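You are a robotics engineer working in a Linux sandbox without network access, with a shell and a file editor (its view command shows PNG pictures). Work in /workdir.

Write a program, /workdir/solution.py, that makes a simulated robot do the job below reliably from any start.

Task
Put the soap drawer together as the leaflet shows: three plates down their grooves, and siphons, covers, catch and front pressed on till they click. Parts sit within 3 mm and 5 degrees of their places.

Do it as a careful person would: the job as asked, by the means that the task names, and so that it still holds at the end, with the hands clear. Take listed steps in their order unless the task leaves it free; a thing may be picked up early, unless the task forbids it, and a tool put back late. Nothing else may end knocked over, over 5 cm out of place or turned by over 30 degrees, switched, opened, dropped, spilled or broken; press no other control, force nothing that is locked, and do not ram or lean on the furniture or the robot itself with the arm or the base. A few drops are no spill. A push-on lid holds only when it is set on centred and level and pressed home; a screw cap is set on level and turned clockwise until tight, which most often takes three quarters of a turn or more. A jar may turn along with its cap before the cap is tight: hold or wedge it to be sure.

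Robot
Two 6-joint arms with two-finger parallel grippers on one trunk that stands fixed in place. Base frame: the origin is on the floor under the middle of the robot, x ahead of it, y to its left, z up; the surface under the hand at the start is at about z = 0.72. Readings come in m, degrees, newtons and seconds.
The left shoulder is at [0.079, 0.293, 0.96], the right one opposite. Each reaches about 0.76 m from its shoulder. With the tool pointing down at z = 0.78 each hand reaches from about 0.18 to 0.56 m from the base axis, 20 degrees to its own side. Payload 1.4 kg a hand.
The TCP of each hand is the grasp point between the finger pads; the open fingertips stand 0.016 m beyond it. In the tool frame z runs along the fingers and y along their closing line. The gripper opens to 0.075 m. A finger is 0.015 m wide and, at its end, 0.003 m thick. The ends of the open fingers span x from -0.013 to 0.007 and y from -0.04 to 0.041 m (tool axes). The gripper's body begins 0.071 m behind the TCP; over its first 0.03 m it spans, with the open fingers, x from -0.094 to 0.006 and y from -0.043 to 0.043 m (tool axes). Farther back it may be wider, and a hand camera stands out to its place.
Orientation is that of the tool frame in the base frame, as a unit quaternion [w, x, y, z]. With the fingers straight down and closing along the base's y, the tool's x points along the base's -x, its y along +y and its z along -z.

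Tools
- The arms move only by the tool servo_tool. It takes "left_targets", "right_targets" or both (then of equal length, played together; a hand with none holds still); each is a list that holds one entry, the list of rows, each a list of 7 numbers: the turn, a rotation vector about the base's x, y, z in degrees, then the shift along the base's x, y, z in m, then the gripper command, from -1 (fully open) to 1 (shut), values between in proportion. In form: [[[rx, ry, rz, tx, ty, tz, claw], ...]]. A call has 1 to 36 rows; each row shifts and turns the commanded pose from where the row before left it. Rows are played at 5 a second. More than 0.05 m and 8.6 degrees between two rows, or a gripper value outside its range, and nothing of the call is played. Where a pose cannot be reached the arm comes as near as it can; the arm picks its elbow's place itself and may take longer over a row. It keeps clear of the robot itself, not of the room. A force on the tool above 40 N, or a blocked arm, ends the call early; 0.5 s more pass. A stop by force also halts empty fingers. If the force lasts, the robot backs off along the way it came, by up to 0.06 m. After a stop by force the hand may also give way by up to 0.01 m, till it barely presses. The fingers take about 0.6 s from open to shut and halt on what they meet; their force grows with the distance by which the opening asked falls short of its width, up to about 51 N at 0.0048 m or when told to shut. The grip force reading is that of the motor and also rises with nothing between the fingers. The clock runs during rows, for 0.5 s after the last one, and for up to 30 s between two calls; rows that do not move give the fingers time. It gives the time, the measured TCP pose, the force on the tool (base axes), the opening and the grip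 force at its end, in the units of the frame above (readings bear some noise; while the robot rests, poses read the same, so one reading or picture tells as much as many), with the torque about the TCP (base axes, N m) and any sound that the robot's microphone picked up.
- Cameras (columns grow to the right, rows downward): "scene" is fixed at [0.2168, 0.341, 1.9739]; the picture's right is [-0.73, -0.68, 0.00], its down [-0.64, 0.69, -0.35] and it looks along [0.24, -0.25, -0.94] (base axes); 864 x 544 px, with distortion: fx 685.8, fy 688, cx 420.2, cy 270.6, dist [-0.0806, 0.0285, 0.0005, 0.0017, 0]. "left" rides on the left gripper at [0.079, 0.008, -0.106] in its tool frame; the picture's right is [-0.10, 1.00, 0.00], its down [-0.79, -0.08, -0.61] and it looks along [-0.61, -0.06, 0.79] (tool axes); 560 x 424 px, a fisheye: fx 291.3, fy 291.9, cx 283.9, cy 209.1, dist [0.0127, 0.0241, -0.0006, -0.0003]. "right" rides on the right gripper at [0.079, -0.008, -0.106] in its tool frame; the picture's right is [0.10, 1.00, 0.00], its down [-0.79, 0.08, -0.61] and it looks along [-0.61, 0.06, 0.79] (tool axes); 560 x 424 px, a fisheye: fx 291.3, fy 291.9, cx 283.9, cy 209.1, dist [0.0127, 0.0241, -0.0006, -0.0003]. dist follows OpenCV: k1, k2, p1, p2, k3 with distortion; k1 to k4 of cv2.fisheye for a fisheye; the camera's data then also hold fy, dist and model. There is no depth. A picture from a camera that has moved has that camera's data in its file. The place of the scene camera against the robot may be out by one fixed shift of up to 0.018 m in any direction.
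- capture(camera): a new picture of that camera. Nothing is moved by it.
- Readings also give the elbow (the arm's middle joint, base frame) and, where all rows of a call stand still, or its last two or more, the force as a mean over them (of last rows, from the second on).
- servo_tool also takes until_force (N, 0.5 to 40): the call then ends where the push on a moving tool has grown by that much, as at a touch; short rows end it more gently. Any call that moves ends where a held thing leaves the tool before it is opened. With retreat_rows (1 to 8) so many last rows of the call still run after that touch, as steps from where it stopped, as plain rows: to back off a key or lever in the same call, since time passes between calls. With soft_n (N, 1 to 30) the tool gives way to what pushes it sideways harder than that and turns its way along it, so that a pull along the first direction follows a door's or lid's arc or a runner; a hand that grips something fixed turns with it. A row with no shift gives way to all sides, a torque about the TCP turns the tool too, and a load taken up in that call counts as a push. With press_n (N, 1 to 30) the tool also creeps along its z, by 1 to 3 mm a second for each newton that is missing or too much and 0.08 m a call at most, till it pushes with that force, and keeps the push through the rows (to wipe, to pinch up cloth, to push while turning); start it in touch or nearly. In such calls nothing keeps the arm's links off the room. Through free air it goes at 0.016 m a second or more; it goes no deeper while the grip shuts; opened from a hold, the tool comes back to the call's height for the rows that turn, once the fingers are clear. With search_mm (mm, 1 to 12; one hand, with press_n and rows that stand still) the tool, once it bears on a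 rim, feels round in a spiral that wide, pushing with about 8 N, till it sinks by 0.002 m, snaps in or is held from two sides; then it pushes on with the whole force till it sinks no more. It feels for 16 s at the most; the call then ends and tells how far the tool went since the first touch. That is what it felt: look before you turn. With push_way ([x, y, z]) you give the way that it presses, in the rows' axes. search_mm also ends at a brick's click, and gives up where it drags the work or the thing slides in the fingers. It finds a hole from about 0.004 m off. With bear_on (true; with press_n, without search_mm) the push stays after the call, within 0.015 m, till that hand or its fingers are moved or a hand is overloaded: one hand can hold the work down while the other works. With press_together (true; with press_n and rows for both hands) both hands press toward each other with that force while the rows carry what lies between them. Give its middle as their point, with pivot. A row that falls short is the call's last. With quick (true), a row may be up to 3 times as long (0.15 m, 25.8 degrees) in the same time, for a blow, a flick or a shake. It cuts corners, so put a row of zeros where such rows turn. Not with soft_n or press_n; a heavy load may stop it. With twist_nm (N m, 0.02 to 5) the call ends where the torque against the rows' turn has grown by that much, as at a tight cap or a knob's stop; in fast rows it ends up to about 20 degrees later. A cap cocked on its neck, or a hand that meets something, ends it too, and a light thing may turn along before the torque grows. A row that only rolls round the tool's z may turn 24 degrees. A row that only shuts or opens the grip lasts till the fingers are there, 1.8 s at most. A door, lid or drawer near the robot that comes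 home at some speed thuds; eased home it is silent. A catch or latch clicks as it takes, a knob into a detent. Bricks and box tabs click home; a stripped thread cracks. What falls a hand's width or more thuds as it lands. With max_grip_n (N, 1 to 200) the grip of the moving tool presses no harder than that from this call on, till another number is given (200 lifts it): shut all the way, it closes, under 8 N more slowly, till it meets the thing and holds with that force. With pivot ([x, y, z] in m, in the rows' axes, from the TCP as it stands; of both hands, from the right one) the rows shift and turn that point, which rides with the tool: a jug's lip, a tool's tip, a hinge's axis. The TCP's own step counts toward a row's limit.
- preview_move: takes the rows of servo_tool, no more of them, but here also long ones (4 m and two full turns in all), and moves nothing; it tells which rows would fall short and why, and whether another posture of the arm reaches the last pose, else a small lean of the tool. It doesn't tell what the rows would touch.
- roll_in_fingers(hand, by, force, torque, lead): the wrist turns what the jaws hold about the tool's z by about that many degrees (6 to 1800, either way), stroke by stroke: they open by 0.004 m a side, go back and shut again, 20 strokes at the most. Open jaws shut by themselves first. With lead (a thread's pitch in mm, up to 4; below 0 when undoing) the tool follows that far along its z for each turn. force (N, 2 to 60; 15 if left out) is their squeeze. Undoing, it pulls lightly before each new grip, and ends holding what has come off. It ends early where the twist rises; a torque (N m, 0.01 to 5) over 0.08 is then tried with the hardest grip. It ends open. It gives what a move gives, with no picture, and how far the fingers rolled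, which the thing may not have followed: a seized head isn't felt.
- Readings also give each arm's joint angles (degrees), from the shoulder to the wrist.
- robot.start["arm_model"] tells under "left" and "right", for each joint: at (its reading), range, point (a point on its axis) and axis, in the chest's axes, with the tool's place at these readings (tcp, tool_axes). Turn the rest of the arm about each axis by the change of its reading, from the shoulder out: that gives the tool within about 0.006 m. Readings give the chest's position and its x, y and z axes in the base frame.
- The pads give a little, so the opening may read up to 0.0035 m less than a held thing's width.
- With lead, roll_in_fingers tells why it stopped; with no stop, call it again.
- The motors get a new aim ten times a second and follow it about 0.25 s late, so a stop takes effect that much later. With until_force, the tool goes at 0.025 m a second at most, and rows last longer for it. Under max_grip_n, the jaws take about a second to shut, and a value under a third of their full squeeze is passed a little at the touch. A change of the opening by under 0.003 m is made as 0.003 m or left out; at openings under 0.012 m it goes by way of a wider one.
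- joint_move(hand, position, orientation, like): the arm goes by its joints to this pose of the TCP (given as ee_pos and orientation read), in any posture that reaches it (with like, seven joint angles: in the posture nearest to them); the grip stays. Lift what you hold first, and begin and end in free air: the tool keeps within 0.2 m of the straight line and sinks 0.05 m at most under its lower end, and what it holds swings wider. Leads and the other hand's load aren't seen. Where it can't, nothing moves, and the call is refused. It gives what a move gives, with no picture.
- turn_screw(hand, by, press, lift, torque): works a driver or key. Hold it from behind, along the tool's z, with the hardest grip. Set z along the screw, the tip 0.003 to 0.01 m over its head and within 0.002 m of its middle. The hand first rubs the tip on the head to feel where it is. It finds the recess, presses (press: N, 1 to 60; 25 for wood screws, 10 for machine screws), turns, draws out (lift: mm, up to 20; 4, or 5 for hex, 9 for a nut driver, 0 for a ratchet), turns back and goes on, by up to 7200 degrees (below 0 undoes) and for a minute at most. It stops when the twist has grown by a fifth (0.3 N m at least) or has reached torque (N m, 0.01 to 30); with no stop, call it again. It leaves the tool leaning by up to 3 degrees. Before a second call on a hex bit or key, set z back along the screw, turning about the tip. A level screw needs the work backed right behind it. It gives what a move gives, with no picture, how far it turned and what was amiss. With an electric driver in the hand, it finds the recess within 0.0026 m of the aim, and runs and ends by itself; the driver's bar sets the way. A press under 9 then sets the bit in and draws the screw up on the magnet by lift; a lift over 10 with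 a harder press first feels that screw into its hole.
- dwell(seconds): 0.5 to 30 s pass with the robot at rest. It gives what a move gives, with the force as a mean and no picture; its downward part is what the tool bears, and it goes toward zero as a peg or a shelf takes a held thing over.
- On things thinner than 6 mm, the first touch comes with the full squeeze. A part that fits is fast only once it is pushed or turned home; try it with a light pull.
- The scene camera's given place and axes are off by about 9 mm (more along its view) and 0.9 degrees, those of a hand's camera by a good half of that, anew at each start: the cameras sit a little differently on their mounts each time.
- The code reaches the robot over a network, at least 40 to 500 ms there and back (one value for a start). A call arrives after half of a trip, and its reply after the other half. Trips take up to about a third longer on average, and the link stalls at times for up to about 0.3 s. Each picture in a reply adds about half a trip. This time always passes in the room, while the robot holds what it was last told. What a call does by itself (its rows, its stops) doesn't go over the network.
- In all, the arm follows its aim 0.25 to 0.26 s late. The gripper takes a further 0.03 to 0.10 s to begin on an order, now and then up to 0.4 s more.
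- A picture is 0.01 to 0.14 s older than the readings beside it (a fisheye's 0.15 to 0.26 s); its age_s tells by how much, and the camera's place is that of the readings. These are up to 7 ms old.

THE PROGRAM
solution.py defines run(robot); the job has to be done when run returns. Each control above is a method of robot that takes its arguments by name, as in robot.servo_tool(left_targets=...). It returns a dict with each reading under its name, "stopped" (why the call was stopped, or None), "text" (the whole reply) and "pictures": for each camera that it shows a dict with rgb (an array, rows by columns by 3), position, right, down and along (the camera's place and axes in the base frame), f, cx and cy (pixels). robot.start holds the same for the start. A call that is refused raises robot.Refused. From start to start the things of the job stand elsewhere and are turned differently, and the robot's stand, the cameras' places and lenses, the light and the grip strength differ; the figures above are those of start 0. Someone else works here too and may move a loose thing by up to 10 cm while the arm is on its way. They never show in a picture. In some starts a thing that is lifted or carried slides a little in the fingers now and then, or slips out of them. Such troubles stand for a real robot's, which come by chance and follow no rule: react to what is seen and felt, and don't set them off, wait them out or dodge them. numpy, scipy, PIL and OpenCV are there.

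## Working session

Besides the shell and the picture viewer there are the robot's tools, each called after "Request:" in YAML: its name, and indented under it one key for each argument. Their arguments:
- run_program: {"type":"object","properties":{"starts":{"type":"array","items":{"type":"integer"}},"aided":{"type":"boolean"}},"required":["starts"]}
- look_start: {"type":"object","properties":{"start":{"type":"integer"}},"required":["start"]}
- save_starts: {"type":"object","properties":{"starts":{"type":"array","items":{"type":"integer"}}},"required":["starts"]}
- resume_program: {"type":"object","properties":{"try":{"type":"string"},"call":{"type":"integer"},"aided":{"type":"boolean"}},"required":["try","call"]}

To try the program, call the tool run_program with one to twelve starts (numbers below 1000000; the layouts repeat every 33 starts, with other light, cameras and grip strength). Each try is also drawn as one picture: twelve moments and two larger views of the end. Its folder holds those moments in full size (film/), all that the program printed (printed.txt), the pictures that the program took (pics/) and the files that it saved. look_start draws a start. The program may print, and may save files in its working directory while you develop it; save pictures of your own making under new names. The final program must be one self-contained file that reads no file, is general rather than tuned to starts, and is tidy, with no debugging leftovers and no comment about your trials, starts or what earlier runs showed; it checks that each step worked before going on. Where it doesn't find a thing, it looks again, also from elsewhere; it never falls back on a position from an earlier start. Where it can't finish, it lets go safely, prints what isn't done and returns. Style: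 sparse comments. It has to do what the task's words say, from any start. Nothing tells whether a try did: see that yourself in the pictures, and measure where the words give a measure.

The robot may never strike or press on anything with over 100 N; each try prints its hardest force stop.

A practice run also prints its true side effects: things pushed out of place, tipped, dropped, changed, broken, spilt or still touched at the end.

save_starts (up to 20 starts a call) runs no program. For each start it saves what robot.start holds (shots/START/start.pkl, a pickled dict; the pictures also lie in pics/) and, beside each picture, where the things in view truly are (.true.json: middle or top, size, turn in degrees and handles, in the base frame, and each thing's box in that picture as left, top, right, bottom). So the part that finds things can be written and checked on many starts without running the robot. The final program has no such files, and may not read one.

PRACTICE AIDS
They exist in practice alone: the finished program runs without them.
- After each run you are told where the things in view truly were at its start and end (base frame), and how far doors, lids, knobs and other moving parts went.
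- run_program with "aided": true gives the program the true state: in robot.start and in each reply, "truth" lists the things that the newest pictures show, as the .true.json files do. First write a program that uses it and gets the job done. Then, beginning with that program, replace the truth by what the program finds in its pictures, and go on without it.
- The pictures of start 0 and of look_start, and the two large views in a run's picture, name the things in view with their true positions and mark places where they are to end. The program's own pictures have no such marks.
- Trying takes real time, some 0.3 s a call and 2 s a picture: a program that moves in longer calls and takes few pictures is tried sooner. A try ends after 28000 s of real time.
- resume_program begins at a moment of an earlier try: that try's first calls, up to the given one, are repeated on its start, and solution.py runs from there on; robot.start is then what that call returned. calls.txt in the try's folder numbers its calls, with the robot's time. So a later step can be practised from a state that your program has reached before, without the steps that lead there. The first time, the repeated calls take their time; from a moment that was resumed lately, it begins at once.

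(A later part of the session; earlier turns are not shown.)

View /workdir/tmp/a.png

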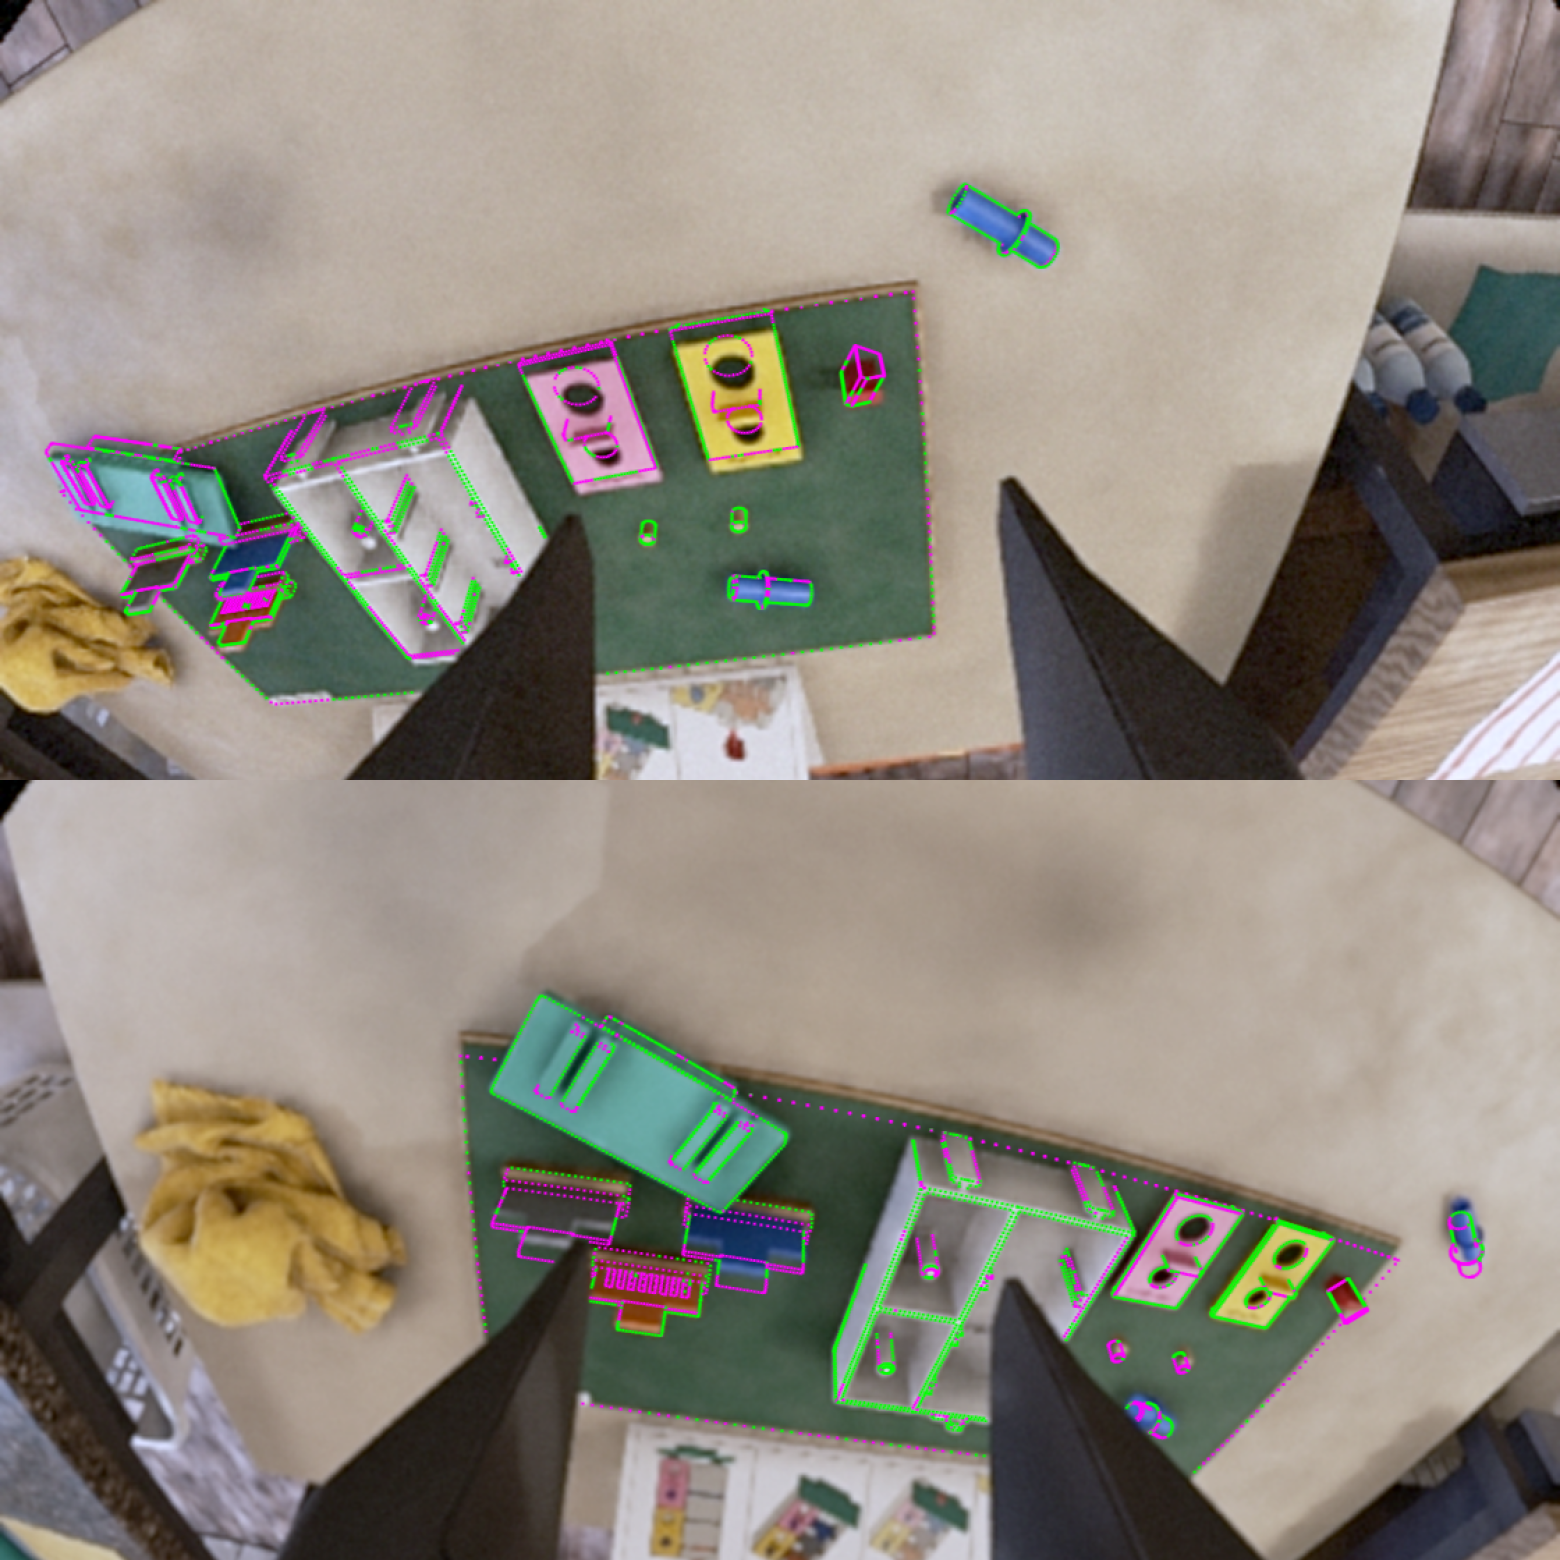

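```bash
cd /workdir && ls && wc -l src/*.py && cat src/i_bench.py
```

```text
exp
pics
runs
shots
solution.py
src
src_015
src_017
src_019
src_020
src_026
src_old
src_pre_tidy
start0
tmp
tools
  125 src/a_geom.py
   54 src/b_kin.py
   74 src/c_shape.py
   45 src/d_parts.py
   52 src/e_view.py
  179 src/f_fit.py
  249 src/g_arm.py
   96 src/h_kit.py
  328 src/i_bench.py
  283 src/j_plan.py
  391 src/k_job.py
 1876 total
LEANS = [rot(EY, tilt) @ rot(EZ, spin) for tilt in range(10, 180, 20)
         for spin in np.linspace(0, 360, 4 * round(5 * np.sin(np.radians(tilt))), endpoint=False)]
Find = namedtuple('Find', 'merit share T')


def likeliest(finds):
    return max(filter(None, finds), key=lambda find: find.merit, default=None)


def alike(other, body):
    return other is not body and other.colour in (None, body.colour, body.colour.replace('grey', 'white'))


class Patch:
    """A picture's surroundings of a point: 1 where a body's colour shows, -1 where not, 0 where that tells nothing."""

    def __init__(self, view, body, point, others):
        self.shape, eye = body.shape, view.T[:3, 3]
        self.T, self.range = pose(facing(point - eye), eye), np.linalg.norm(point - eye)
        self.cell = self.shape.radius / 20
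        self.half = 38 + int(0.02 / self.cell)
        grid = np.mgrid[-self.half:self.half + 1, -self.half:self.half + 1].T.reshape(-1, 2)
        rays = np.c_[grid * self.cell, np.full(len(grid), self.range)] @ self.T[:3, :3].T
        pixels = view.project(eye + rays)
        evidence = view.inside(pixels) * (sum(likeness(sample(view.rgb, pixels), body.colour, glare) for glare in (1, 1.5)) - 1)
        for other in [*others, *view.robot]:
            if other is not body:
                beyond = (other.hit(eye, rays) - 1) * self.range / self.shape.radius
                evidence[beyond < np.where(evidence < 0, 1, 1e9 if alike(other, body) else -1)] = 0
        self.evidence = np.float32(evidence).reshape(2 * self.half + 1, -1)

    def cells(self, points):
        local = apply(inv(self.T), points)
        return local[:, :2] / local[:, 2:] * self.range / self.cell

    def silhouette(self, T, half):
        mask = np.zeros((6 * half + 3,) * 2, np.float32)
        for value, pieces in ((1, self.shape.pieces), (0, self.shape.holes)):
            for piece in pieces:
                corners = np.int32(16 * (3 * (self.cells(apply(T, piece)) + half) + 1))
                cv2.fillConvexPoly(mask, cv2.convexHull(corners), value, shift=4)
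        return cv2.resize(mask, (2 * half + 1,) * 2, interpolation=cv2.INTER_AREA)

    def best(self, R):
        """The score of the shape, so turned, at its best place, and the ray to its middle there."""
        mask = self.silhouette(pose(R, apply(self.T, EZ * self.range) - R @ self.shape.middle), 24)
        _, score, _, at = cv2.minMaxLoc(cv2.matchTemplate(self.evidence, mask, cv2.TM_CCORR))
        return score, unit(self.T[:3, :3] @ np.r_[(np.array(at) + 24 - self.half) * self.cell, self.range])

    def score(self, T):
        """The evidence within the shape's outline, and the most that it could be."""
        inside = self.silhouette(T, self.half) * self.evidence
        return inside.sum(), np.abs(inside).sum()


def board_round_green(view):
    """The pose at which the board encloses the green in a view, which may itself be tilted by some degrees."""
    pixels = np.mgrid[4:view.size[0]:8, 4:view.size[1]:8].reshape(2, -1).T
    eye, rays = view.T[:3, 3], view.rays(pixels)
    plain = np.all([np.isinf(body.hit(eye, rays)) for body in view.robot], 0) & (rays[:, 2] < -0.3)
    green, rays, height = likeness(sample(view.rgb, pixels[plain]), 'green'), rays[plain], eye[2] - BOARD_TOP
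    middle = view.on_level([green @ pixels[plain] / (green.sum() + 1)], BOARD_TOP)[0]
    mean, cov = np.r_[0, 0, 0, (eye - middle)[:2]], doubt([4, 4, 20], 80)[:5, :5]
    random = np.random.default_rng(0)
    for _ in range(15):
        draws = random.multivariate_normal(mean, cov, 500)
        turned = rays @ exp_rot(draws[:, :3])
        hits = draws[:, None, 3:] - height * turned[..., :2] / np.minimum(turned[..., 2:], -1e-3)
        inside = (np.abs(hits) < BOARD.high[:2]).all(-1)
        best = np.argsort(inside @ (0.08 - green))[:40]
        mean, cov = draws[best].mean(0), 1.5 * np.cov(draws[best].T)
    enclosed = green[inside[best[0]]]
    if enclosed.sum() < max(0.8 * green.sum(), 0.25 * len(enclosed), 50) or np.hypot(*mean[:2]) > np.radians(12):
        raise Trouble('the work board is not in sight')
    return pose(exp_rot(mean[:3]), eye) @ pose(p=-np.r_[mean[3:], height])


class Bench:
    """What is known of the things on the table, and the looking that keeps it true."""

    def __init__(self, link):
        self.link, self.arms, self.parts = link, link.arms, make_parts()
        self.board, self.drawer = Body('board', BOARD, 'green'), make_drawer()
        self.racks = [Body('rack', RACK, 'wood', pose(p=(x / 1000, y / 1000, 0)), self.board) for x, y in RACKS]
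        self.fixtures = [Body('peg', PEG, 'wood', pose(p=(x / 1000, y / 1000, 0)), self.board) for x, y in PEGS] + self.racks
        self.slab = Body('board', SLAB, None, np.eye(4), self.board)
        self.surroundings = [Body('surroundings', shape, None, np.eye(4), self.board) for shape in (LEAFLET, LAUNDRY)]
        self.stand = [Body('stand', shape, None, np.eye(4)) for shape in STAND]

    def things(self):
        return [body for body in [self.drawer, *self.parts] if body.local is not None]

    def borne_by(self, frame):
        return [body for body in [self.drawer, *self.parts] if frame in body.chain()]

    def held(self, arm):
        return next((thing for thing in self.things() if thing.parent is arm), None)

    def level(self, point):
        return BOARD_TOP if self.slab.distance(np.array([[*point[:2], BOARD_TOP]]))[0] < 0.003 else TABLE

    def find_board(self):
        """Places the board so that both cameras stand over it as their pictures show."""
        for arm in self.arms:
            arm.gain = white_balance(self.link.picture(arm.name))
        views = [arm.view() for arm in self.arms]
        boards = [self.contest(self.board, [self.board], [view], [board_round_green(view)], doubt(1.5, 8))[1] for view in views]
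        read = np.array([view.T[:3, 3] for view in views])
        seen = np.array([apply(inv(T), eye) for T, eye in zip(boards, read)])
        R = rot(EZ, np.angle(complex(*(read[0] - read[1])[:2]) / complex(*(seen[0] - seen[1])[:2]), deg=True))
        origins = read - seen @ R.T
        if np.linalg.norm(origins[0] - origins[1]) > 0.1:
            raise Trouble('the hands see the work board in different places')
        self.board.local = pose(R, (*origins.mean(0)[:2], BOARD_TOP))
        for arm, view, T in zip(self.arms, views, boards):
            arm.expect()
            fit([arm], [view], [self.board, *self.fixtures], [5, 3, 2], guesses={arm: self.board.T @ inv(T) @ arm.T})
            arm.learn()

    def spots(self, view, body):
        """Where a view has patches of a body's colour that nothing else explains, the likeliest first."""
        mask = likeness(view.rgb, body.colour) > 0.5
        mask[0, 0] = True
        pixels, eye = np.argwhere(mask)[:, ::-1], view.T[:3, 3]
        points = view.on_level(pixels, BOARD_TOP + 0.012)
        keep = (points[:, 0] > 0.17) & (np.abs(points[:, 1]) < 0.65) & (apply(inv(self.board.T), points)[:, 0] < 0.18)
        keep &= self.slab.distance(points) < 0.25
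        for other in [*self.surroundings, *self.stand, *view.robot, *self.things()]:
            if alike(other, body):
                keep[keep] = np.isinf(other.hit(eye, points[keep] - eye))
        mask[mask] = keep
        _, _, stats, middles = cv2.connectedComponentsWithStats(cv2.morphologyEx(np.uint8(mask), cv2.MORPH_OPEN, np.ones((3, 3))))
        points = view.on_level(np.nan_to_num(middles), BOARD_TOP + 0.012)
        points = eye + (points - eye) * np.min([thing.hit(eye, points - eye) for thing in self.things()], 0, initial=1)[..., None]
        size = stats[:, 4] * (np.linalg.norm(points - eye, axis=1) / view.focal[0] / body.shape.radius) ** 2
        return [points[k] for k in np.argsort(np.abs(np.log(size + 1e-9))) if k and 0.08 < size[k] < 6][:3]

    def outlined(self, shape, rests, level, patches):
        """A few different poses in which a shape's outline encloses most of its colour."""
        ranked, poses, axes = [], [], slice(2, 3) if shape is SIPHON else slice(0, 3)
        for R in (R for rest in rests for R in rot(EZ, np.arange(0, 360, 12)) @ rest):
            scores, rays = zip(*(patch.best(R) for patch in patches))
            across = [max(s, 1) * (np.eye(3) - np.outer(r, r)) for s, r in zip(scores, rays)]
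            across.append((1 if rests is LEANS else 30) * np.outer(EZ, EZ))
            through = [patch.T[:3, 3] for patch in patches] + [EZ * (level - ((shape.corners - shape.middle) @ R[2]).min())]
            middle = np.linalg.solve(sum(across), sum(A @ p for A, p in zip(across, through)))
            ranked.append((sum(scores), pose(R, middle - R @ shape.middle)))
        for _, T in sorted(ranked, key=lambda r: -r[0]):
            if len(poses) < 8 and all((T * kept)[:3, axes].sum(0).min() < 0.8 for kept in poses):
                poses.append(T)
        return poses

    def search(self, body, rests, point, views, guesses=()):
        """The pose near a point that best explains the views, or None."""
        others = [other for other in self.things() + self.fixtures if other is not body]
        patches = [Patch(view, body, point, others) for view in views]
        span = max(view.focal[0] * body.shape.radius / patch.range for view, patch in zip(views, patches))
        rough = doubt([5, 5, 10], 6) if len(views) > 1 else doubt([0.5, 0.5, 10], [6, 6, 0.5])

        def judge(T, cov=doubt(2, 2)):
            trial = Body(body.name, body.shape, body.colour, T)
            trial.cov = cov
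            share, due = match(fit([trial], views, [trial], np.geomspace(max(3, span / 8), 2, 5), others))
            score, most = np.sum([patch.score(trial.T) for patch in patches], 0)
            sunk = -self.slab.distance(apply(trial.T, body.shape.corners)).min()
            merit = max(score, most / 2) * (1 + share) ** 2 * np.interp(sunk, [0.003, 0.005], [1, 0.7])
            coloured = score > max(0.4 * most, 30) and share > (0.5 if rests is LEANS else 0.3)
            return Find(merit, share, trial.T) if coloured or share > 0.6 and due > 100 else None

        poses = self.outlined(body.shape, rests, self.level(point), patches)
        found = likeliest([*map(judge, guesses), *(judge(T, rough) for T in poses)])
        return found and likeliest([found, *(judge(found.T @ twin) for twin in body.kind.twins)])

    def rim_places(self, view, yaws):
        """Poses of the drawer at which its rims lie best on the thin bright lines of a view."""
        cell, half, found = 0.002, 64, []
        x, y = np.meshgrid(np.arange(0.05, 0.85, cell), np.arange(-0.45, 0.45, cell))
        rims = [piece for piece in DRAWER.pieces if piece[:, 2].max() == RIM]
        for level in (TABLE, BOARD_TOP):
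            pixels = view.project(np.stack([x, y, np.full_like(x, level + RIM)], -1))
            white = np.log(sample(view.rgb.min(2), pixels) + 20)
            lines = np.minimum(cv2.morphologyEx(white, cv2.MORPH_TOPHAT, np.ones((5, 5))), 0.2) * view.inside(pixels)
            lines = cv2.GaussianBlur(lines, (0, 0), 0.8) - cv2.GaussianBlur(lines, (0, 0), 3)
            for R in rot(EZ, yaws):
                template = np.zeros((2 * half + 1,) * 2, np.float32)
                for rim in rims:
                    cv2.fillConvexPoly(template, cv2.convexHull(np.int32(16 * (rim @ R[:2].T / cell + half))), 1, shift=4)
                _, score, _, (i, j) = cv2.minMaxLoc(cv2.matchTemplate(lines, template / template.sum(), cv2.TM_CCORR))
                found.append((score, pose(R, (x[0, i + half], y[j + half, 0], level))))
        return [T for _, T in sorted(found, key=lambda f: -f[0]) if T[2, 3] == self.level(T[:3, 3])]

    def contest(self, frame, bodies, views, starts, cov, tries=1):
        """Fits a frame from guesses round each of these poses, and gives the best share of matched edges with its pose."""
        kept, others, found = (frame.local, frame.cov), self.things() + self.fixtures, []
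        twists = np.random.default_rng(0).multivariate_normal(np.zeros(6), cov, tries) * np.linspace(0, 1.5, tries)[:, None]
        for start, twist in itertools.product(starts, twists):
            frame.local, frame.cov = start, cov
            share, due = match(fit([frame], views, bodies, [14, 9, 5, 3, 2], others, {frame: nudged(start, twist)}))
            found.append((share * (due > 25), frame.local))
        frame.local, frame.cov = kept
        return max(found, key=lambda f: f[0])

    def locate(self, body, views):
        """Looks for a body all over these views."""
        if body is self.drawer:
            places = [T for view in views for T in self.rim_places(view, np.arange(0, 360, 3))[:4]]
            places += [body.local] * (body.local is not None)
            share, T = self.contest(body, self.borne_by(body), views, places, doubt([0.3, 0.3, 2], [3, 3, 0.3]))
            found = Find(share, share, T) if share > 0.65 else None
        else:
            found = likeliest(self.search(body, [], apply(T, PLATE.middle), views, [T]) for T in self.rack_places(body))
            for rests, view in itertools.product((body.kind.rests, LEANS), views):
                found = found or likeliest(self.search(body, rests, point, views) for point in self.spots(view, body))
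        if found:
            body.parent, body.local, body.cov, body.astray = None, found.T, doubt(2, 2), False
        return bool(found)

    def rack_places(self, body):
        return [rack.T for rack in self.racks if body.kind.shape is PLATE]

    def look(self, *arms, at=None):
        """Takes the hands' pictures and brings the hands and what they show into agreement with them."""
        self.link.call('dwell', seconds=0.5)
        views = [arm.view() for arm in arms]
        for thing in self.things():
            if thing.parent in arms:
                thing.loosen(*(([0.5, 1, 0.5], [0.3, 0.2, 0.6]) if thing.parent.touched else (0.3, 0.2)), PADS)
            elif thing.parent is None and thing is self.drawer and any(arm.touched for arm in arms):
                thing.loosen([0, 0, 2], [3, 3, 0], thing.middle)
            elif thing.parent is None and np.trace(thing.cov[3:, 3:]) < 0.002 ** 2:
                thing.loosen([0, 0, 0.4], [0.7, 0.7, 0], thing.middle)
        for arm in arms:
            arm.expect()
        groups = self.settle(arms, views, at)
        for arm, view in zip(arms, views):
            arm.learn()
            view.attach(None)
            view.robot = [body.frozen() for body in view.robot]
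        return views, groups

    def settle(self, arms, views, at=None):
        things = [thing for thing in self.things() if thing.chain()[-1] not in set(self.arms) - set(arms)]
        anchors = [self.board, *self.fixtures] + [thing for thing in things if thing.chain()[-1] not in arms]
        priors = {frame: (frame.local, frame.cov) for frame in [*arms, *things]}

        def restore(frames):
            for frame in frames:
                frame.local, frame.cov = priors[frame]

        def fit_all(reaches):
            guesses = {frame: frame.local for frame in priors}
            restore(priors)
            return fit(list(priors), views, [self.board, *self.fixtures, *things], reaches + [5, 3, 2], guesses=guesses)

        for arm, view in zip(arms, views):
            if np.trace(arm.cov[:3, :3]) > np.radians(4) ** 2:
                self.first_sight(arm, view, anchors)
        groups = fit_all([12, 8])
        if any([self.resight(arm, view, anchors, groups) for arm, view in zip(arms, views)]):
            groups = fit_all([])
        for thing in things:
            for remedy in (self.refit, self.reverse) * (thing in (self.drawer, at)):
                if remedy(thing, views, groups):
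                    priors[thing] = thing.local, doubt(0.5, 1)
                    groups = fit_all([])
        for thing in things:
            share, due = match(groups, self.witnesses(thing, groups))
            thing.astray = share < 0.25 if due > 25 else thing.astray
        restore(thing for thing in things if thing.astray)
        return groups

    def witnesses(self, thing, groups):
        """A thing that is mostly hidden is judged together with what it bears."""
        return [thing] if match(groups, [thing]).due > 80 else self.borne_by(thing)

    def first_sight(self, arm, view, anchors):
        """Finds a hand that may be some centimetres and degrees from where it is read."""
        read, starts = arm.T, []
        for shift in 0.03 * np.array([0 * EX, EX, -EX, EY, -EY]):
            arm.local = shifted(read, shift)
            starts.append(best_turn(view, [body for body in anchors if body in (self.board, self.drawer)]) @ inv(view.local))
        share, T = self.contest(arm, anchors, [view], starts, doubt(4, 25))
        arm.local = T if share > 0.5 else read
        if arm.local is read:
            raise Trouble(f"the {arm.name} hand's picture doesn't show what it should")

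    def resight(self, arm, view, anchors, groups):
        """Tries other poses for a hand whose picture matches poorly, and tells whether one was better."""
        groups = [e for e in groups if e.view is view and e.body in anchors]
        whole, drawer = match(groups), match(groups, [self.drawer])
        if (whole.due < 150 or whole.share > 0.45) and (drawer.due < 150 or drawer.share > 0.72):
            return False
        share, T = self.contest(arm, anchors, [view], [arm.T], doubt(1, 3), 6)
        if share > max(whole.share + 0.06, 0.55):
            arm.local = T
        return arm.local is T

    def reverse(self, part, views, groups):
        """Turns a part's pose round if it matches better that way, and tells whether it does."""
        before = match(groups, [part])
        if before.due < 80 or before.share > 0.75 or part.clicked or not part.kind.twins:
            return False
        share, turned = self.contest(part, [part], views, part.local @ part.kind.twins, doubt(2, 2))
        if share > max(0.6, 0.08 + self.contest(part, [part], views, [part.local, *(turned @ part.kind.twins)], doubt(2, 2))[0]):
            part.local = turned
        return part.local is turned

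    def refit(self, thing, views, groups):
        """Looks for a thing that matches poorly nearby, and tells whether it was found."""
        bodies = self.witnesses(thing, groups)
        before = match(groups, bodies)
        if before.due <= 25 or before.share > (0.6 if thing is self.drawer else 0.5):
            return False
        starts, spread = [thing.local], Frame(thing.local)
        spread.cov = doubt(1, 0.5)
        if thing.parent in self.arms:
            spread.loosen([3, 15, 3], [4, 0, 4], PADS)
        else:
            spread.loosen(*((5, 4) if thing.parent else ([0, 0, 8], [8, 8, 0])), apply(thing.local, thing.shape.middle))
        if thing.parent is None and thing is self.drawer:
            starts += self.rim_places(views[0], heading(thing.T) + np.arange(-15, 16, 3))[:1]
        elif thing.parent is None:
            eye, ray = views[0].T[:3, 3], Patch(views[0], thing, thing.middle, self.things()).best(thing.T[:3, :3])[1]
            starts.append(shifted(thing.T, eye + ray * (thing.middle[2] - eye[2]) / ray[2] - thing.middle))
        share, local = self.contest(thing, bodies, views, starts, spread.cov, 12 // len(starts))
        if share > max(0.6, before.share + (0.15 if thing is self.drawer else 0.3)):
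            thing.local = local
        return thing.local is local
```

```bash
cd /workdir && cat src/k_job.py
```

```text
class Hands:
    """The moves that the job is made of. Each checks itself, and raises Trouble if it didn't work."""

    def __init__(self, robot):
        self.link = Link(robot, self.hear_click)
        self.bench = Bench(self.link)
        self.planner = Planner(self.bench)
        self.arms, self.parts, self.drawer = self.link.arms, self.bench.parts, self.bench.drawer

    def hear_click(self):
        for part in self.parts:
            part.clicked |= part.parent in self.arms and gap(part.T, self.seat(part))[0] < 0.03

    def go(self, arm, goal):
        """Moves a hand through free air, and tells whether there was a way."""
        way = self.planner.way(arm, goal)
        if way is not None and not arm.play(arm.route(way)):
            raise Trouble(f'the {arm.name} arm was stopped on its way')
        return way is not None

    def travel(self, arm, goal):
        if not (self.go(arm, goal) or (self.go(arm.other, arm.other.home) and self.go(arm, goal))):
            raise Trouble(f'the {arm.name} hand has no clear way')

    def rest(self, arm):
        if gap(arm.T, arm.home)[0] > 0.05:
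            self.travel(arm, arm.home)

    def make_room(self, arm, tools):
        if self.planner.free(arm, np.array(tools), self.planner.rival(arm), floor=0).min() < 0.03:
            self.rest(arm.other)

    def observe(self, arm, points, distance, **wishes):
        for goal in self.planner.vantages(arm, points, distance, **wishes):
            if self.go(arm, goal):
                break

    def two_views(self, arm, points, distance, lowest=0):
        views, across = [], None
        for _ in range(2):
            self.observe(arm, points, distance, across=across, lowest=lowest)
            views += self.bench.look(arm)[0]
            across = points.mean(0) - views[-1].T[:3, 3]
        return views

    def post_lookout(self, arm, part, place, tools):
        """Sends the free hand to where it sees a part enter its seat, across the working hand's own line of sight."""
        width = opening_for(arm.width, LEAVING)
        ahead = [body for T in tools for body in arm.hand(Frame(T), width) + arm.limbs(T) + [Body('berth', BERTH, None, T)]]
        points = apply(place, part.shape.points[::len(part.shape.points) // 24])
        sight = points.mean(0) - (tools[0] @ arm.camera)[:3, 3]
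        arm.other.set_opening(WIDE)
        self.observe(arm.other, points, 0.14 + part.shape.radius, across=sight, avoid=ahead)

    def watch(self, part, *arms):
        if part.parent in self.arms and part.parent.width < 0.4 * part.parent.grip:
            raise Trouble(f'the {part.name} has slipped out')
        expected = part.T
        self.bench.look(*arms, at=part)
        if part.astray or gap(part.T, expected)[1] > 90:
            raise Trouble(f'the {part.name} is not where it should be')

    def approach(self, arm, part, grasp):
        self.make_room(arm, [part.T @ grasp.pose, part.T @ grasp.pose @ BACK])
        arm.set_opening(self.planner.opening(arm, part, grasp))
        self.travel(arm, part.T @ grasp.pose @ BACK)

    def grasp(self, arm, part, grasp, *helpers):
        """Brings the open fingers round a part by sight and shuts them."""
        planned = part.middle
        for move, near in ((BACK, 0.003), (np.eye(4), 0.0015)):
            for turn in range(4):
                self.watch(part, arm, *helpers)
                if np.linalg.norm(part.middle - planned) > 0.012:
                    raise Trouble(f'the {part.name} has moved')
                distance, angle = gap(arm.T, part.T @ grasp.pose @ move)
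                if turn == 3 or (distance < near * (1 + turn / 3) and angle < 2.5):
                    break
                arm.nudge(part.T @ grasp.pose @ move, 0.85)
            if move is BACK:
                arm.nudge(part.T @ grasp.pose, step=0.007)
        miss = twist_between(np.eye(4), inv(arm.T) @ part.T @ grasp.pose)
        arm.set_opening(0)
        if not -0.004 < arm.width - grasp.width < 0.0018 or arm.width < 0.0005:
            part.kind.discourage(grasp)
            arm.set_opening(opening_for(max(arm.width, grasp.width), LEAVING))
            raise Trouble(f'the {arm.name} hand has no hold on the {part.name}')
        part.parent, part.local = arm, nudged(np.eye(4), miss * [0, 1, 0, 1, 0, 1]) @ inv(grasp.pose)
        part.cov, part.grip_cost, arm.grip = doubt(0.1, 0.1), grasp.cost, arm.width
        part.loosen(1.5, [1, 0.5, 1], PADS)

    def over_drawer(self, part):
        return self.drawer.distance(part.middle[None] * [1, 1, 0] + EZ * (BOARD_TOP + 0.001))[0] < 0.02

    def pick(self, part, step):
        arm, grasp, part.T = step
        self.approach(arm, part, grasp)
        inside = part is not self.drawer and self.over_drawer(part)
        self.grasp(arm, part, grasp)
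        arm.nudge(shifted(arm.T, EZ * (0.065 if inside else 0.03)), step=0.007)
        self.watch(part, arm)

    def release(self, part, support, place):
        """Lets go of a part, which should then come to rest at this place."""
        arm, part.parent = part.parent, support
        part.T = place
        arm.set_opening(opening_for(arm.width, LEAVING))
        arm.nudge(arm.T @ BACK, step=0.007)
        arm.touched = True

    def put_down(self, part, place):
        arm = part.parent
        self.make_room(arm, [place @ inv(part.local)])
        self.travel(arm, shifted(place, EZ * 0.025) @ inv(part.local))
        self.bench.look(arm, at=part)
        arm.nudge(shifted(place, EZ * 0.006) @ inv(part.local))
        arm.lower(0.016)
        self.release(part, None, pose(rot(EZ, heading(part.T @ inv(place))) @ place[:3, :3], (*part.T[:2, 3], place[2, 3])))
        part.cov = doubt([0.05, 0.05, 2], [3, 3, 0.1])
        self.watch(part, arm)

    def hand_over(self, part, step):
        giver, (taker, grasp, place) = part.parent, step
        self.make_room(giver, [place @ inv(part.local)])
        self.travel(giver, place @ inv(part.local))
        self.watch(part, giver)
        taker.set_opening(opening_for(grasp.width))
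        if not self.go(taker, part.T @ grasp.pose @ BACK):
            raise Trouble(f'the {taker.name} hand has no clear way to the {part.name}')
        self.grasp(taker, part, grasp, giver)
        giver.set_opening(opening_for(giver.width))
        giver.nudge(giver.T @ BACK @ BACK, step=0.01)
        taker.touched = True
        self.watch(part, taker, giver)

    def seat(self, part, shift=0):
        T = self.drawer.T @ shifted(part.seat, shift)
        return T @ pose(rot(EZ, heading(inv(T) @ part.T))) if part.shape is SIPHON else T

    def offset(self, part, shift=0):
        """How far a part is beside its seat and above it, and by how many degrees it is askew."""
        if self.drawer.astray:
            raise Trouble('the drawer has moved')
        seat = self.seat(part, shift)
        x, y, z = apply(inv(seat), part.T[:3, 3])
        return np.hypot(x, y), z, gap(seat, part.T)[1]

    def align(self, arm, part, shift):
        unloaded = arm.force[2]
        for turn in range(7):
            self.watch(part, arm, arm.other)
            beside, above, askew = self.offset(part, shift)
            if (beside < 0.0005 + 0.0001 * turn and askew < 1 + 0.2 * turn and above < 0.004) or arm.force[2] > unloaded + 12:
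                break
            arm.nudge(self.seat(part, shift) @ inv(part.local), 1 if above > 0.008 else 0.6)

    def sink(self, arm, part, aim, low):
        """Lowers an aligned part, at first by a little, and tells whether it has gone in."""
        travel = part.kind.travel
        for height in sorted({travel - 0.007, max(travel - 0.016, low), low}, reverse=True):
            arm.nudge(self.seat(part, aim + EZ * height) @ inv(part.local))
            arm.touched = True
            self.watch(part, arm, arm.other)
            beside, above, askew = self.offset(part)
            if above > height + 0.004 or beside > 0.0025 or askew > 4:
                return above < max(travel - 0.012, 0.004) and beside < 0.0025 and askew < 4
        return True

    def insert(self, part, step):
        arm, grasp, place = step
        travel, low = part.kind.travel, place[2, 3] - self.seat(part)[2, 3]
        seated, entry = place @ grasp.pose, shifted(place, EZ * (travel - low))
        hover = shifted(entry @ grasp.pose, EZ * 0.02)
        self.make_room(arm, [seated, hover, seated @ BACK])
        self.travel(arm, hover)
        self.post_lookout(arm, part, blend(entry, place, 0.15), [entry @ grasp.pose, seated @ BACK])
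        for attempt in range(6):
            aim = self.planner.random.normal(0, 0.0002 * attempt, 3) * [1, 1, 0]
            self.align(arm, part, aim + EZ * (travel + 0.004))
            aligned = arm.order
            if self.sink(arm, part, aim, low) or part.clicked:
                break
            arm.steer(shifted(aligned, EZ * 0.004), 0.005)
        else:
            part.kind.discourage(grasp)
            part.astray = True
            raise Trouble(f'the {part.name} does not go in')
        if part.snaps and low < 0.001 and self.planner.lean(arm, arm.T) < 0.5:
            self.press(arm, part)
        self.leave(arm, part)

    def press(self, arm, part):
        """Pushes harder and harder till the part clicks."""
        order = arm.order
        for newtons in range(5, 46, 5):
            if part.clicked or arm.force[2] > 34 or not arm.push(order, -EZ * newtons):
                break
        arm.steer(order, 0.005)

    def leave(self, arm, part):
        if arm.force[2] > 6:
            arm.steer(shifted(arm.order, EZ * min(arm.force[2], 20) / 3000))
        self.release(part, self.drawer, self.seat(part))
        part.cov = doubt(0.5, [0.3, 0.3, 1.5])
        self.bench.look(arm, arm.other, at=part)

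    def press_anew(self, part):
        """Takes a part that sits on its seat from above, and presses it home."""
        options = [(*self.planner.insertions(arm, part, part.kind.grasps, pressing=True), arm) for arm in self.arms]
        cost, places, arm = min(options, key=lambda option: option[0].min())
        if np.isinf(cost.min()):
            raise Trouble(f'no hand can press the {part.name}')
        grasp, place = part.kind.grasp(cost.argmin()), places[cost.argmin()]
        part.T = part.T @ inv(self.seat(part)) @ place
        self.approach(arm, part, grasp)
        self.post_lookout(arm, part, place, [place @ grasp.pose])
        self.grasp(arm, part, grasp, arm.other)
        self.press(arm, part)
        if not part.clicked:
            raise Trouble(f'the {part.name} does not click')
        self.leave(arm, part)


class Job(Hands):
    workplace = None

    def overlook(self, arms):
        """Lifts these hands to where they see the whole board, each time from a little elsewhere."""
        for arm in arms:
            x, y, yaw, pitch = self.planner.random.uniform([0.34, 0.18, 3, 10], [0.38, 0.25, 12, 15])
            arm.set_opening(WIDE)
            self.travel(arm, pose(rot(EZ, -yaw * arm.side) @ rot(EY, -pitch) @ DOWN, (x, y * arm.side, 1.02)))

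    def orient(self):
        for arm in self.arms:
            for x, y in ((0.29, 0.28), (0.3, 0.15), (0.28, 0.4)):
                self.travel(arm, pose(rot(EY, 22) @ DOWN, (x, y * arm.side, 0.81)))
                if arm.calibrate():
                    break
        self.overlook(self.arms)
        self.link.call('dwell', seconds=0.5)
        self.bench.find_board()

    def survey(self):
        """Finds everything, and lets each arm learn its errors in a few postures."""
        self.find([self.drawer, *self.parts])
        if self.drawer.local is None:
            raise Trouble('the drawer is not in sight')
        for arm in self.arms:
            self.observe(arm, apply(self.drawer.T, box(-0.1, 0.1, -0.07, 0.07, 0.05, 0.05)), 0.3, lowest=0.86)
            self.bench.look(arm)
            own_half = apply(self.bench.board.T, box(-0.12, 0.02, 0.02 * arm.side, 0.28 * arm.side, 0.05, 0.05))
            self.two_views(arm, own_half, 0.26, 0.85)
            self.rest(arm)

    def find(self, things):
        """Looks for things that are missing: from high up, and then from close by all round."""
        if not things:
            return
        bench, free = self.bench, [arm for arm in self.arms if not self.bench.held(arm)]
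        self.overlook(free)
        for thing in set(things) - {self.drawer}:
            thing.local = None
        views = bench.look(*free)[0]
        things = [thing for thing in things if not bench.locate(thing, views)]
        for arm in free:
            self.rest(arm)
        for arm, (x, y) in itertools.product(free, ((0.32, 0.03), (0.35, 0.3), (0.55, 0.1), (0.55, 0.35))):
            if things:
                views = self.two_views(arm, box(-0.07, 0.07, -0.07, 0.07, 0, 0) + [x, y * arm.side, 0.74], 0.25, 0.84)
                things = [thing for thing in things if not bench.locate(thing, views)]
                self.rest(arm)

    def inspect(self, part):
        """Settles from close by how a part lies."""
        bench, middle = self.bench, part.middle
        if any(np.less(gap(part.T, T), (0.006, 10)).all() for T in bench.rack_places(part)):
            return
        arm = self.arms[int(middle[1] < 0)]
        self.rest(arm.other)
        arm.set_opening(WIDE)
        points = apply(part.T, part.shape.points[::len(part.shape.points) // 12])
        views = self.two_views(arm, points, 0.12 + part.shape.radius, 0.79)
        guesses = [T for T in (part.T, self.seat(part), *bench.rack_places(part)) if gap(T, part.T)[0] < 0.02]
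        found = bench.search(part, part.kind.rests, middle, views, guesses)
        if not found or found.share < 0.75:
            found = likeliest([found, bench.search(part, LEANS, middle, views)])
        part.local, part.cov, part.astray = found and found.T, doubt(0.5, 0.5), False
        if not found:
            raise Trouble(f'the {part.name} has left its place')
        if self.seated(part):
            part.attach(self.drawer)

    def seated(self, part):
        beside, above, askew = self.offset(part)
        return not part.astray and beside < 0.0025 and above < (0.01 if part.snaps else 0.0025) and askew < 4

    def move_drawer(self, places):
        if self.drawer.parent is None:
            pick, put = self.planner.removal(self.drawer, places)
            self.pick(self.drawer, pick)
            places = [put.place]
        self.put_down(self.drawer, places[0])

    def tend_drawer(self):
        """Keeps the drawer where both hands can work on it."""
        if self.workplace is None or self.drawer.parent or np.greater(gap(self.drawer.T, self.workplace), (0.035, 18)).any():
            self.move_drawer(self.planner.workplaces())
            self.workplace = self.drawer.T

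    def assemble(self, part):
        if part.clicked:
            return
        self.find([p for p in self.parts if p.parent is None and (p is part if p.local is None else p.astray)])
        if part.local is None:
            raise Trouble(f'the {part.name} is not in sight')
        if part.parent is None:
            if not self.over_drawer(part):
                self.tend_drawer()
            self.inspect(part)
        steps = []
        for _ in range(6):
            if part.parent is not self.drawer:
                steps = self.planner.plan(part) or steps[1:]
                if not steps:
                    if part.parent:
                        self.put_down(part, self.planner.parking(part))
                    raise Trouble(f'no way was found to bring the {part.name} to its place')
                (self.pick if part.parent is None else self.hand_over if len(steps) > 1 else self.insert)(part, steps[0])
        if part.snaps and not part.clicked and self.seated(part):
            self.press_anew(part)
        if not (part.clicked if part.snaps else self.seated(part)):
            if part.parent is self.drawer:
                part.attach(None)
                part.astray = False
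            raise Trouble(f'the {part.name} does not sit right')

    def recover(self):
        """Gets the hands clear and takes stock of what they hold and of the drawer."""
        bench = self.bench
        for arm in self.arms:
            load = bench.held(arm)
            if load and load.clicked:
                self.leave(arm, load)
            elif load and arm.width < 0.4 * arm.grip:
                load.attach(None)
                load.astray = True
        for arm in sorted(self.arms, key=lambda arm: bench.held(arm) is not None):
            if self.planner.free(arm, arm.T, self.planner.obstacles() + self.planner.rival(arm)) < 0.015:
                arm.steer(arm.aim(shifted(arm.T, EZ * 0.05) if bench.held(arm) else arm.T @ BACK))
        if self.drawer.astray and self.drawer.parent is None:
            self.find([self.drawer])
        for load in filter(None, map(bench.held, self.arms)):
            if load.astray and load is not self.drawer:
                self.put_down(load, self.planner.parking(load))

    def attempt(self, step, *arguments):
        for tries in range(8):
            try:
                if tries:
                    self.recover()
                return step(*arguments)
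            except Trouble as trouble:
                last = trouble
        raise last

    def work(self):
        self.attempt(self.orient)
        self.attempt(self.survey)
        home = self.drawer.T
        self.attempt(self.tend_drawer)
        for part in self.parts:
            self.attempt(self.assemble, part)
        self.attempt(self.move_drawer, [pose(rot(EZ, heading(home)), (*home[:2, 3], BOARD_TOP))])

    def stand_back(self):
        for load in filter(None, map(self.bench.held, self.arms)):
            self.put_down(load, self.planner.parking(load))
        for arm in self.arms:
            self.rest(arm)


def run(robot):
    job = Job(robot)
    for stage in (job.work, lambda: job.attempt(job.stand_back)):
        try:
            stage()
        except Trouble as trouble:
            print(f'Stopped: {trouble}.')
    undone = [part.name for part in job.parts if part.parent is not job.drawer or part.snaps and not part.clicked]
    print('Not done: ' + ', '.join(undone) if undone else 'The soap drawer is put together.')
```

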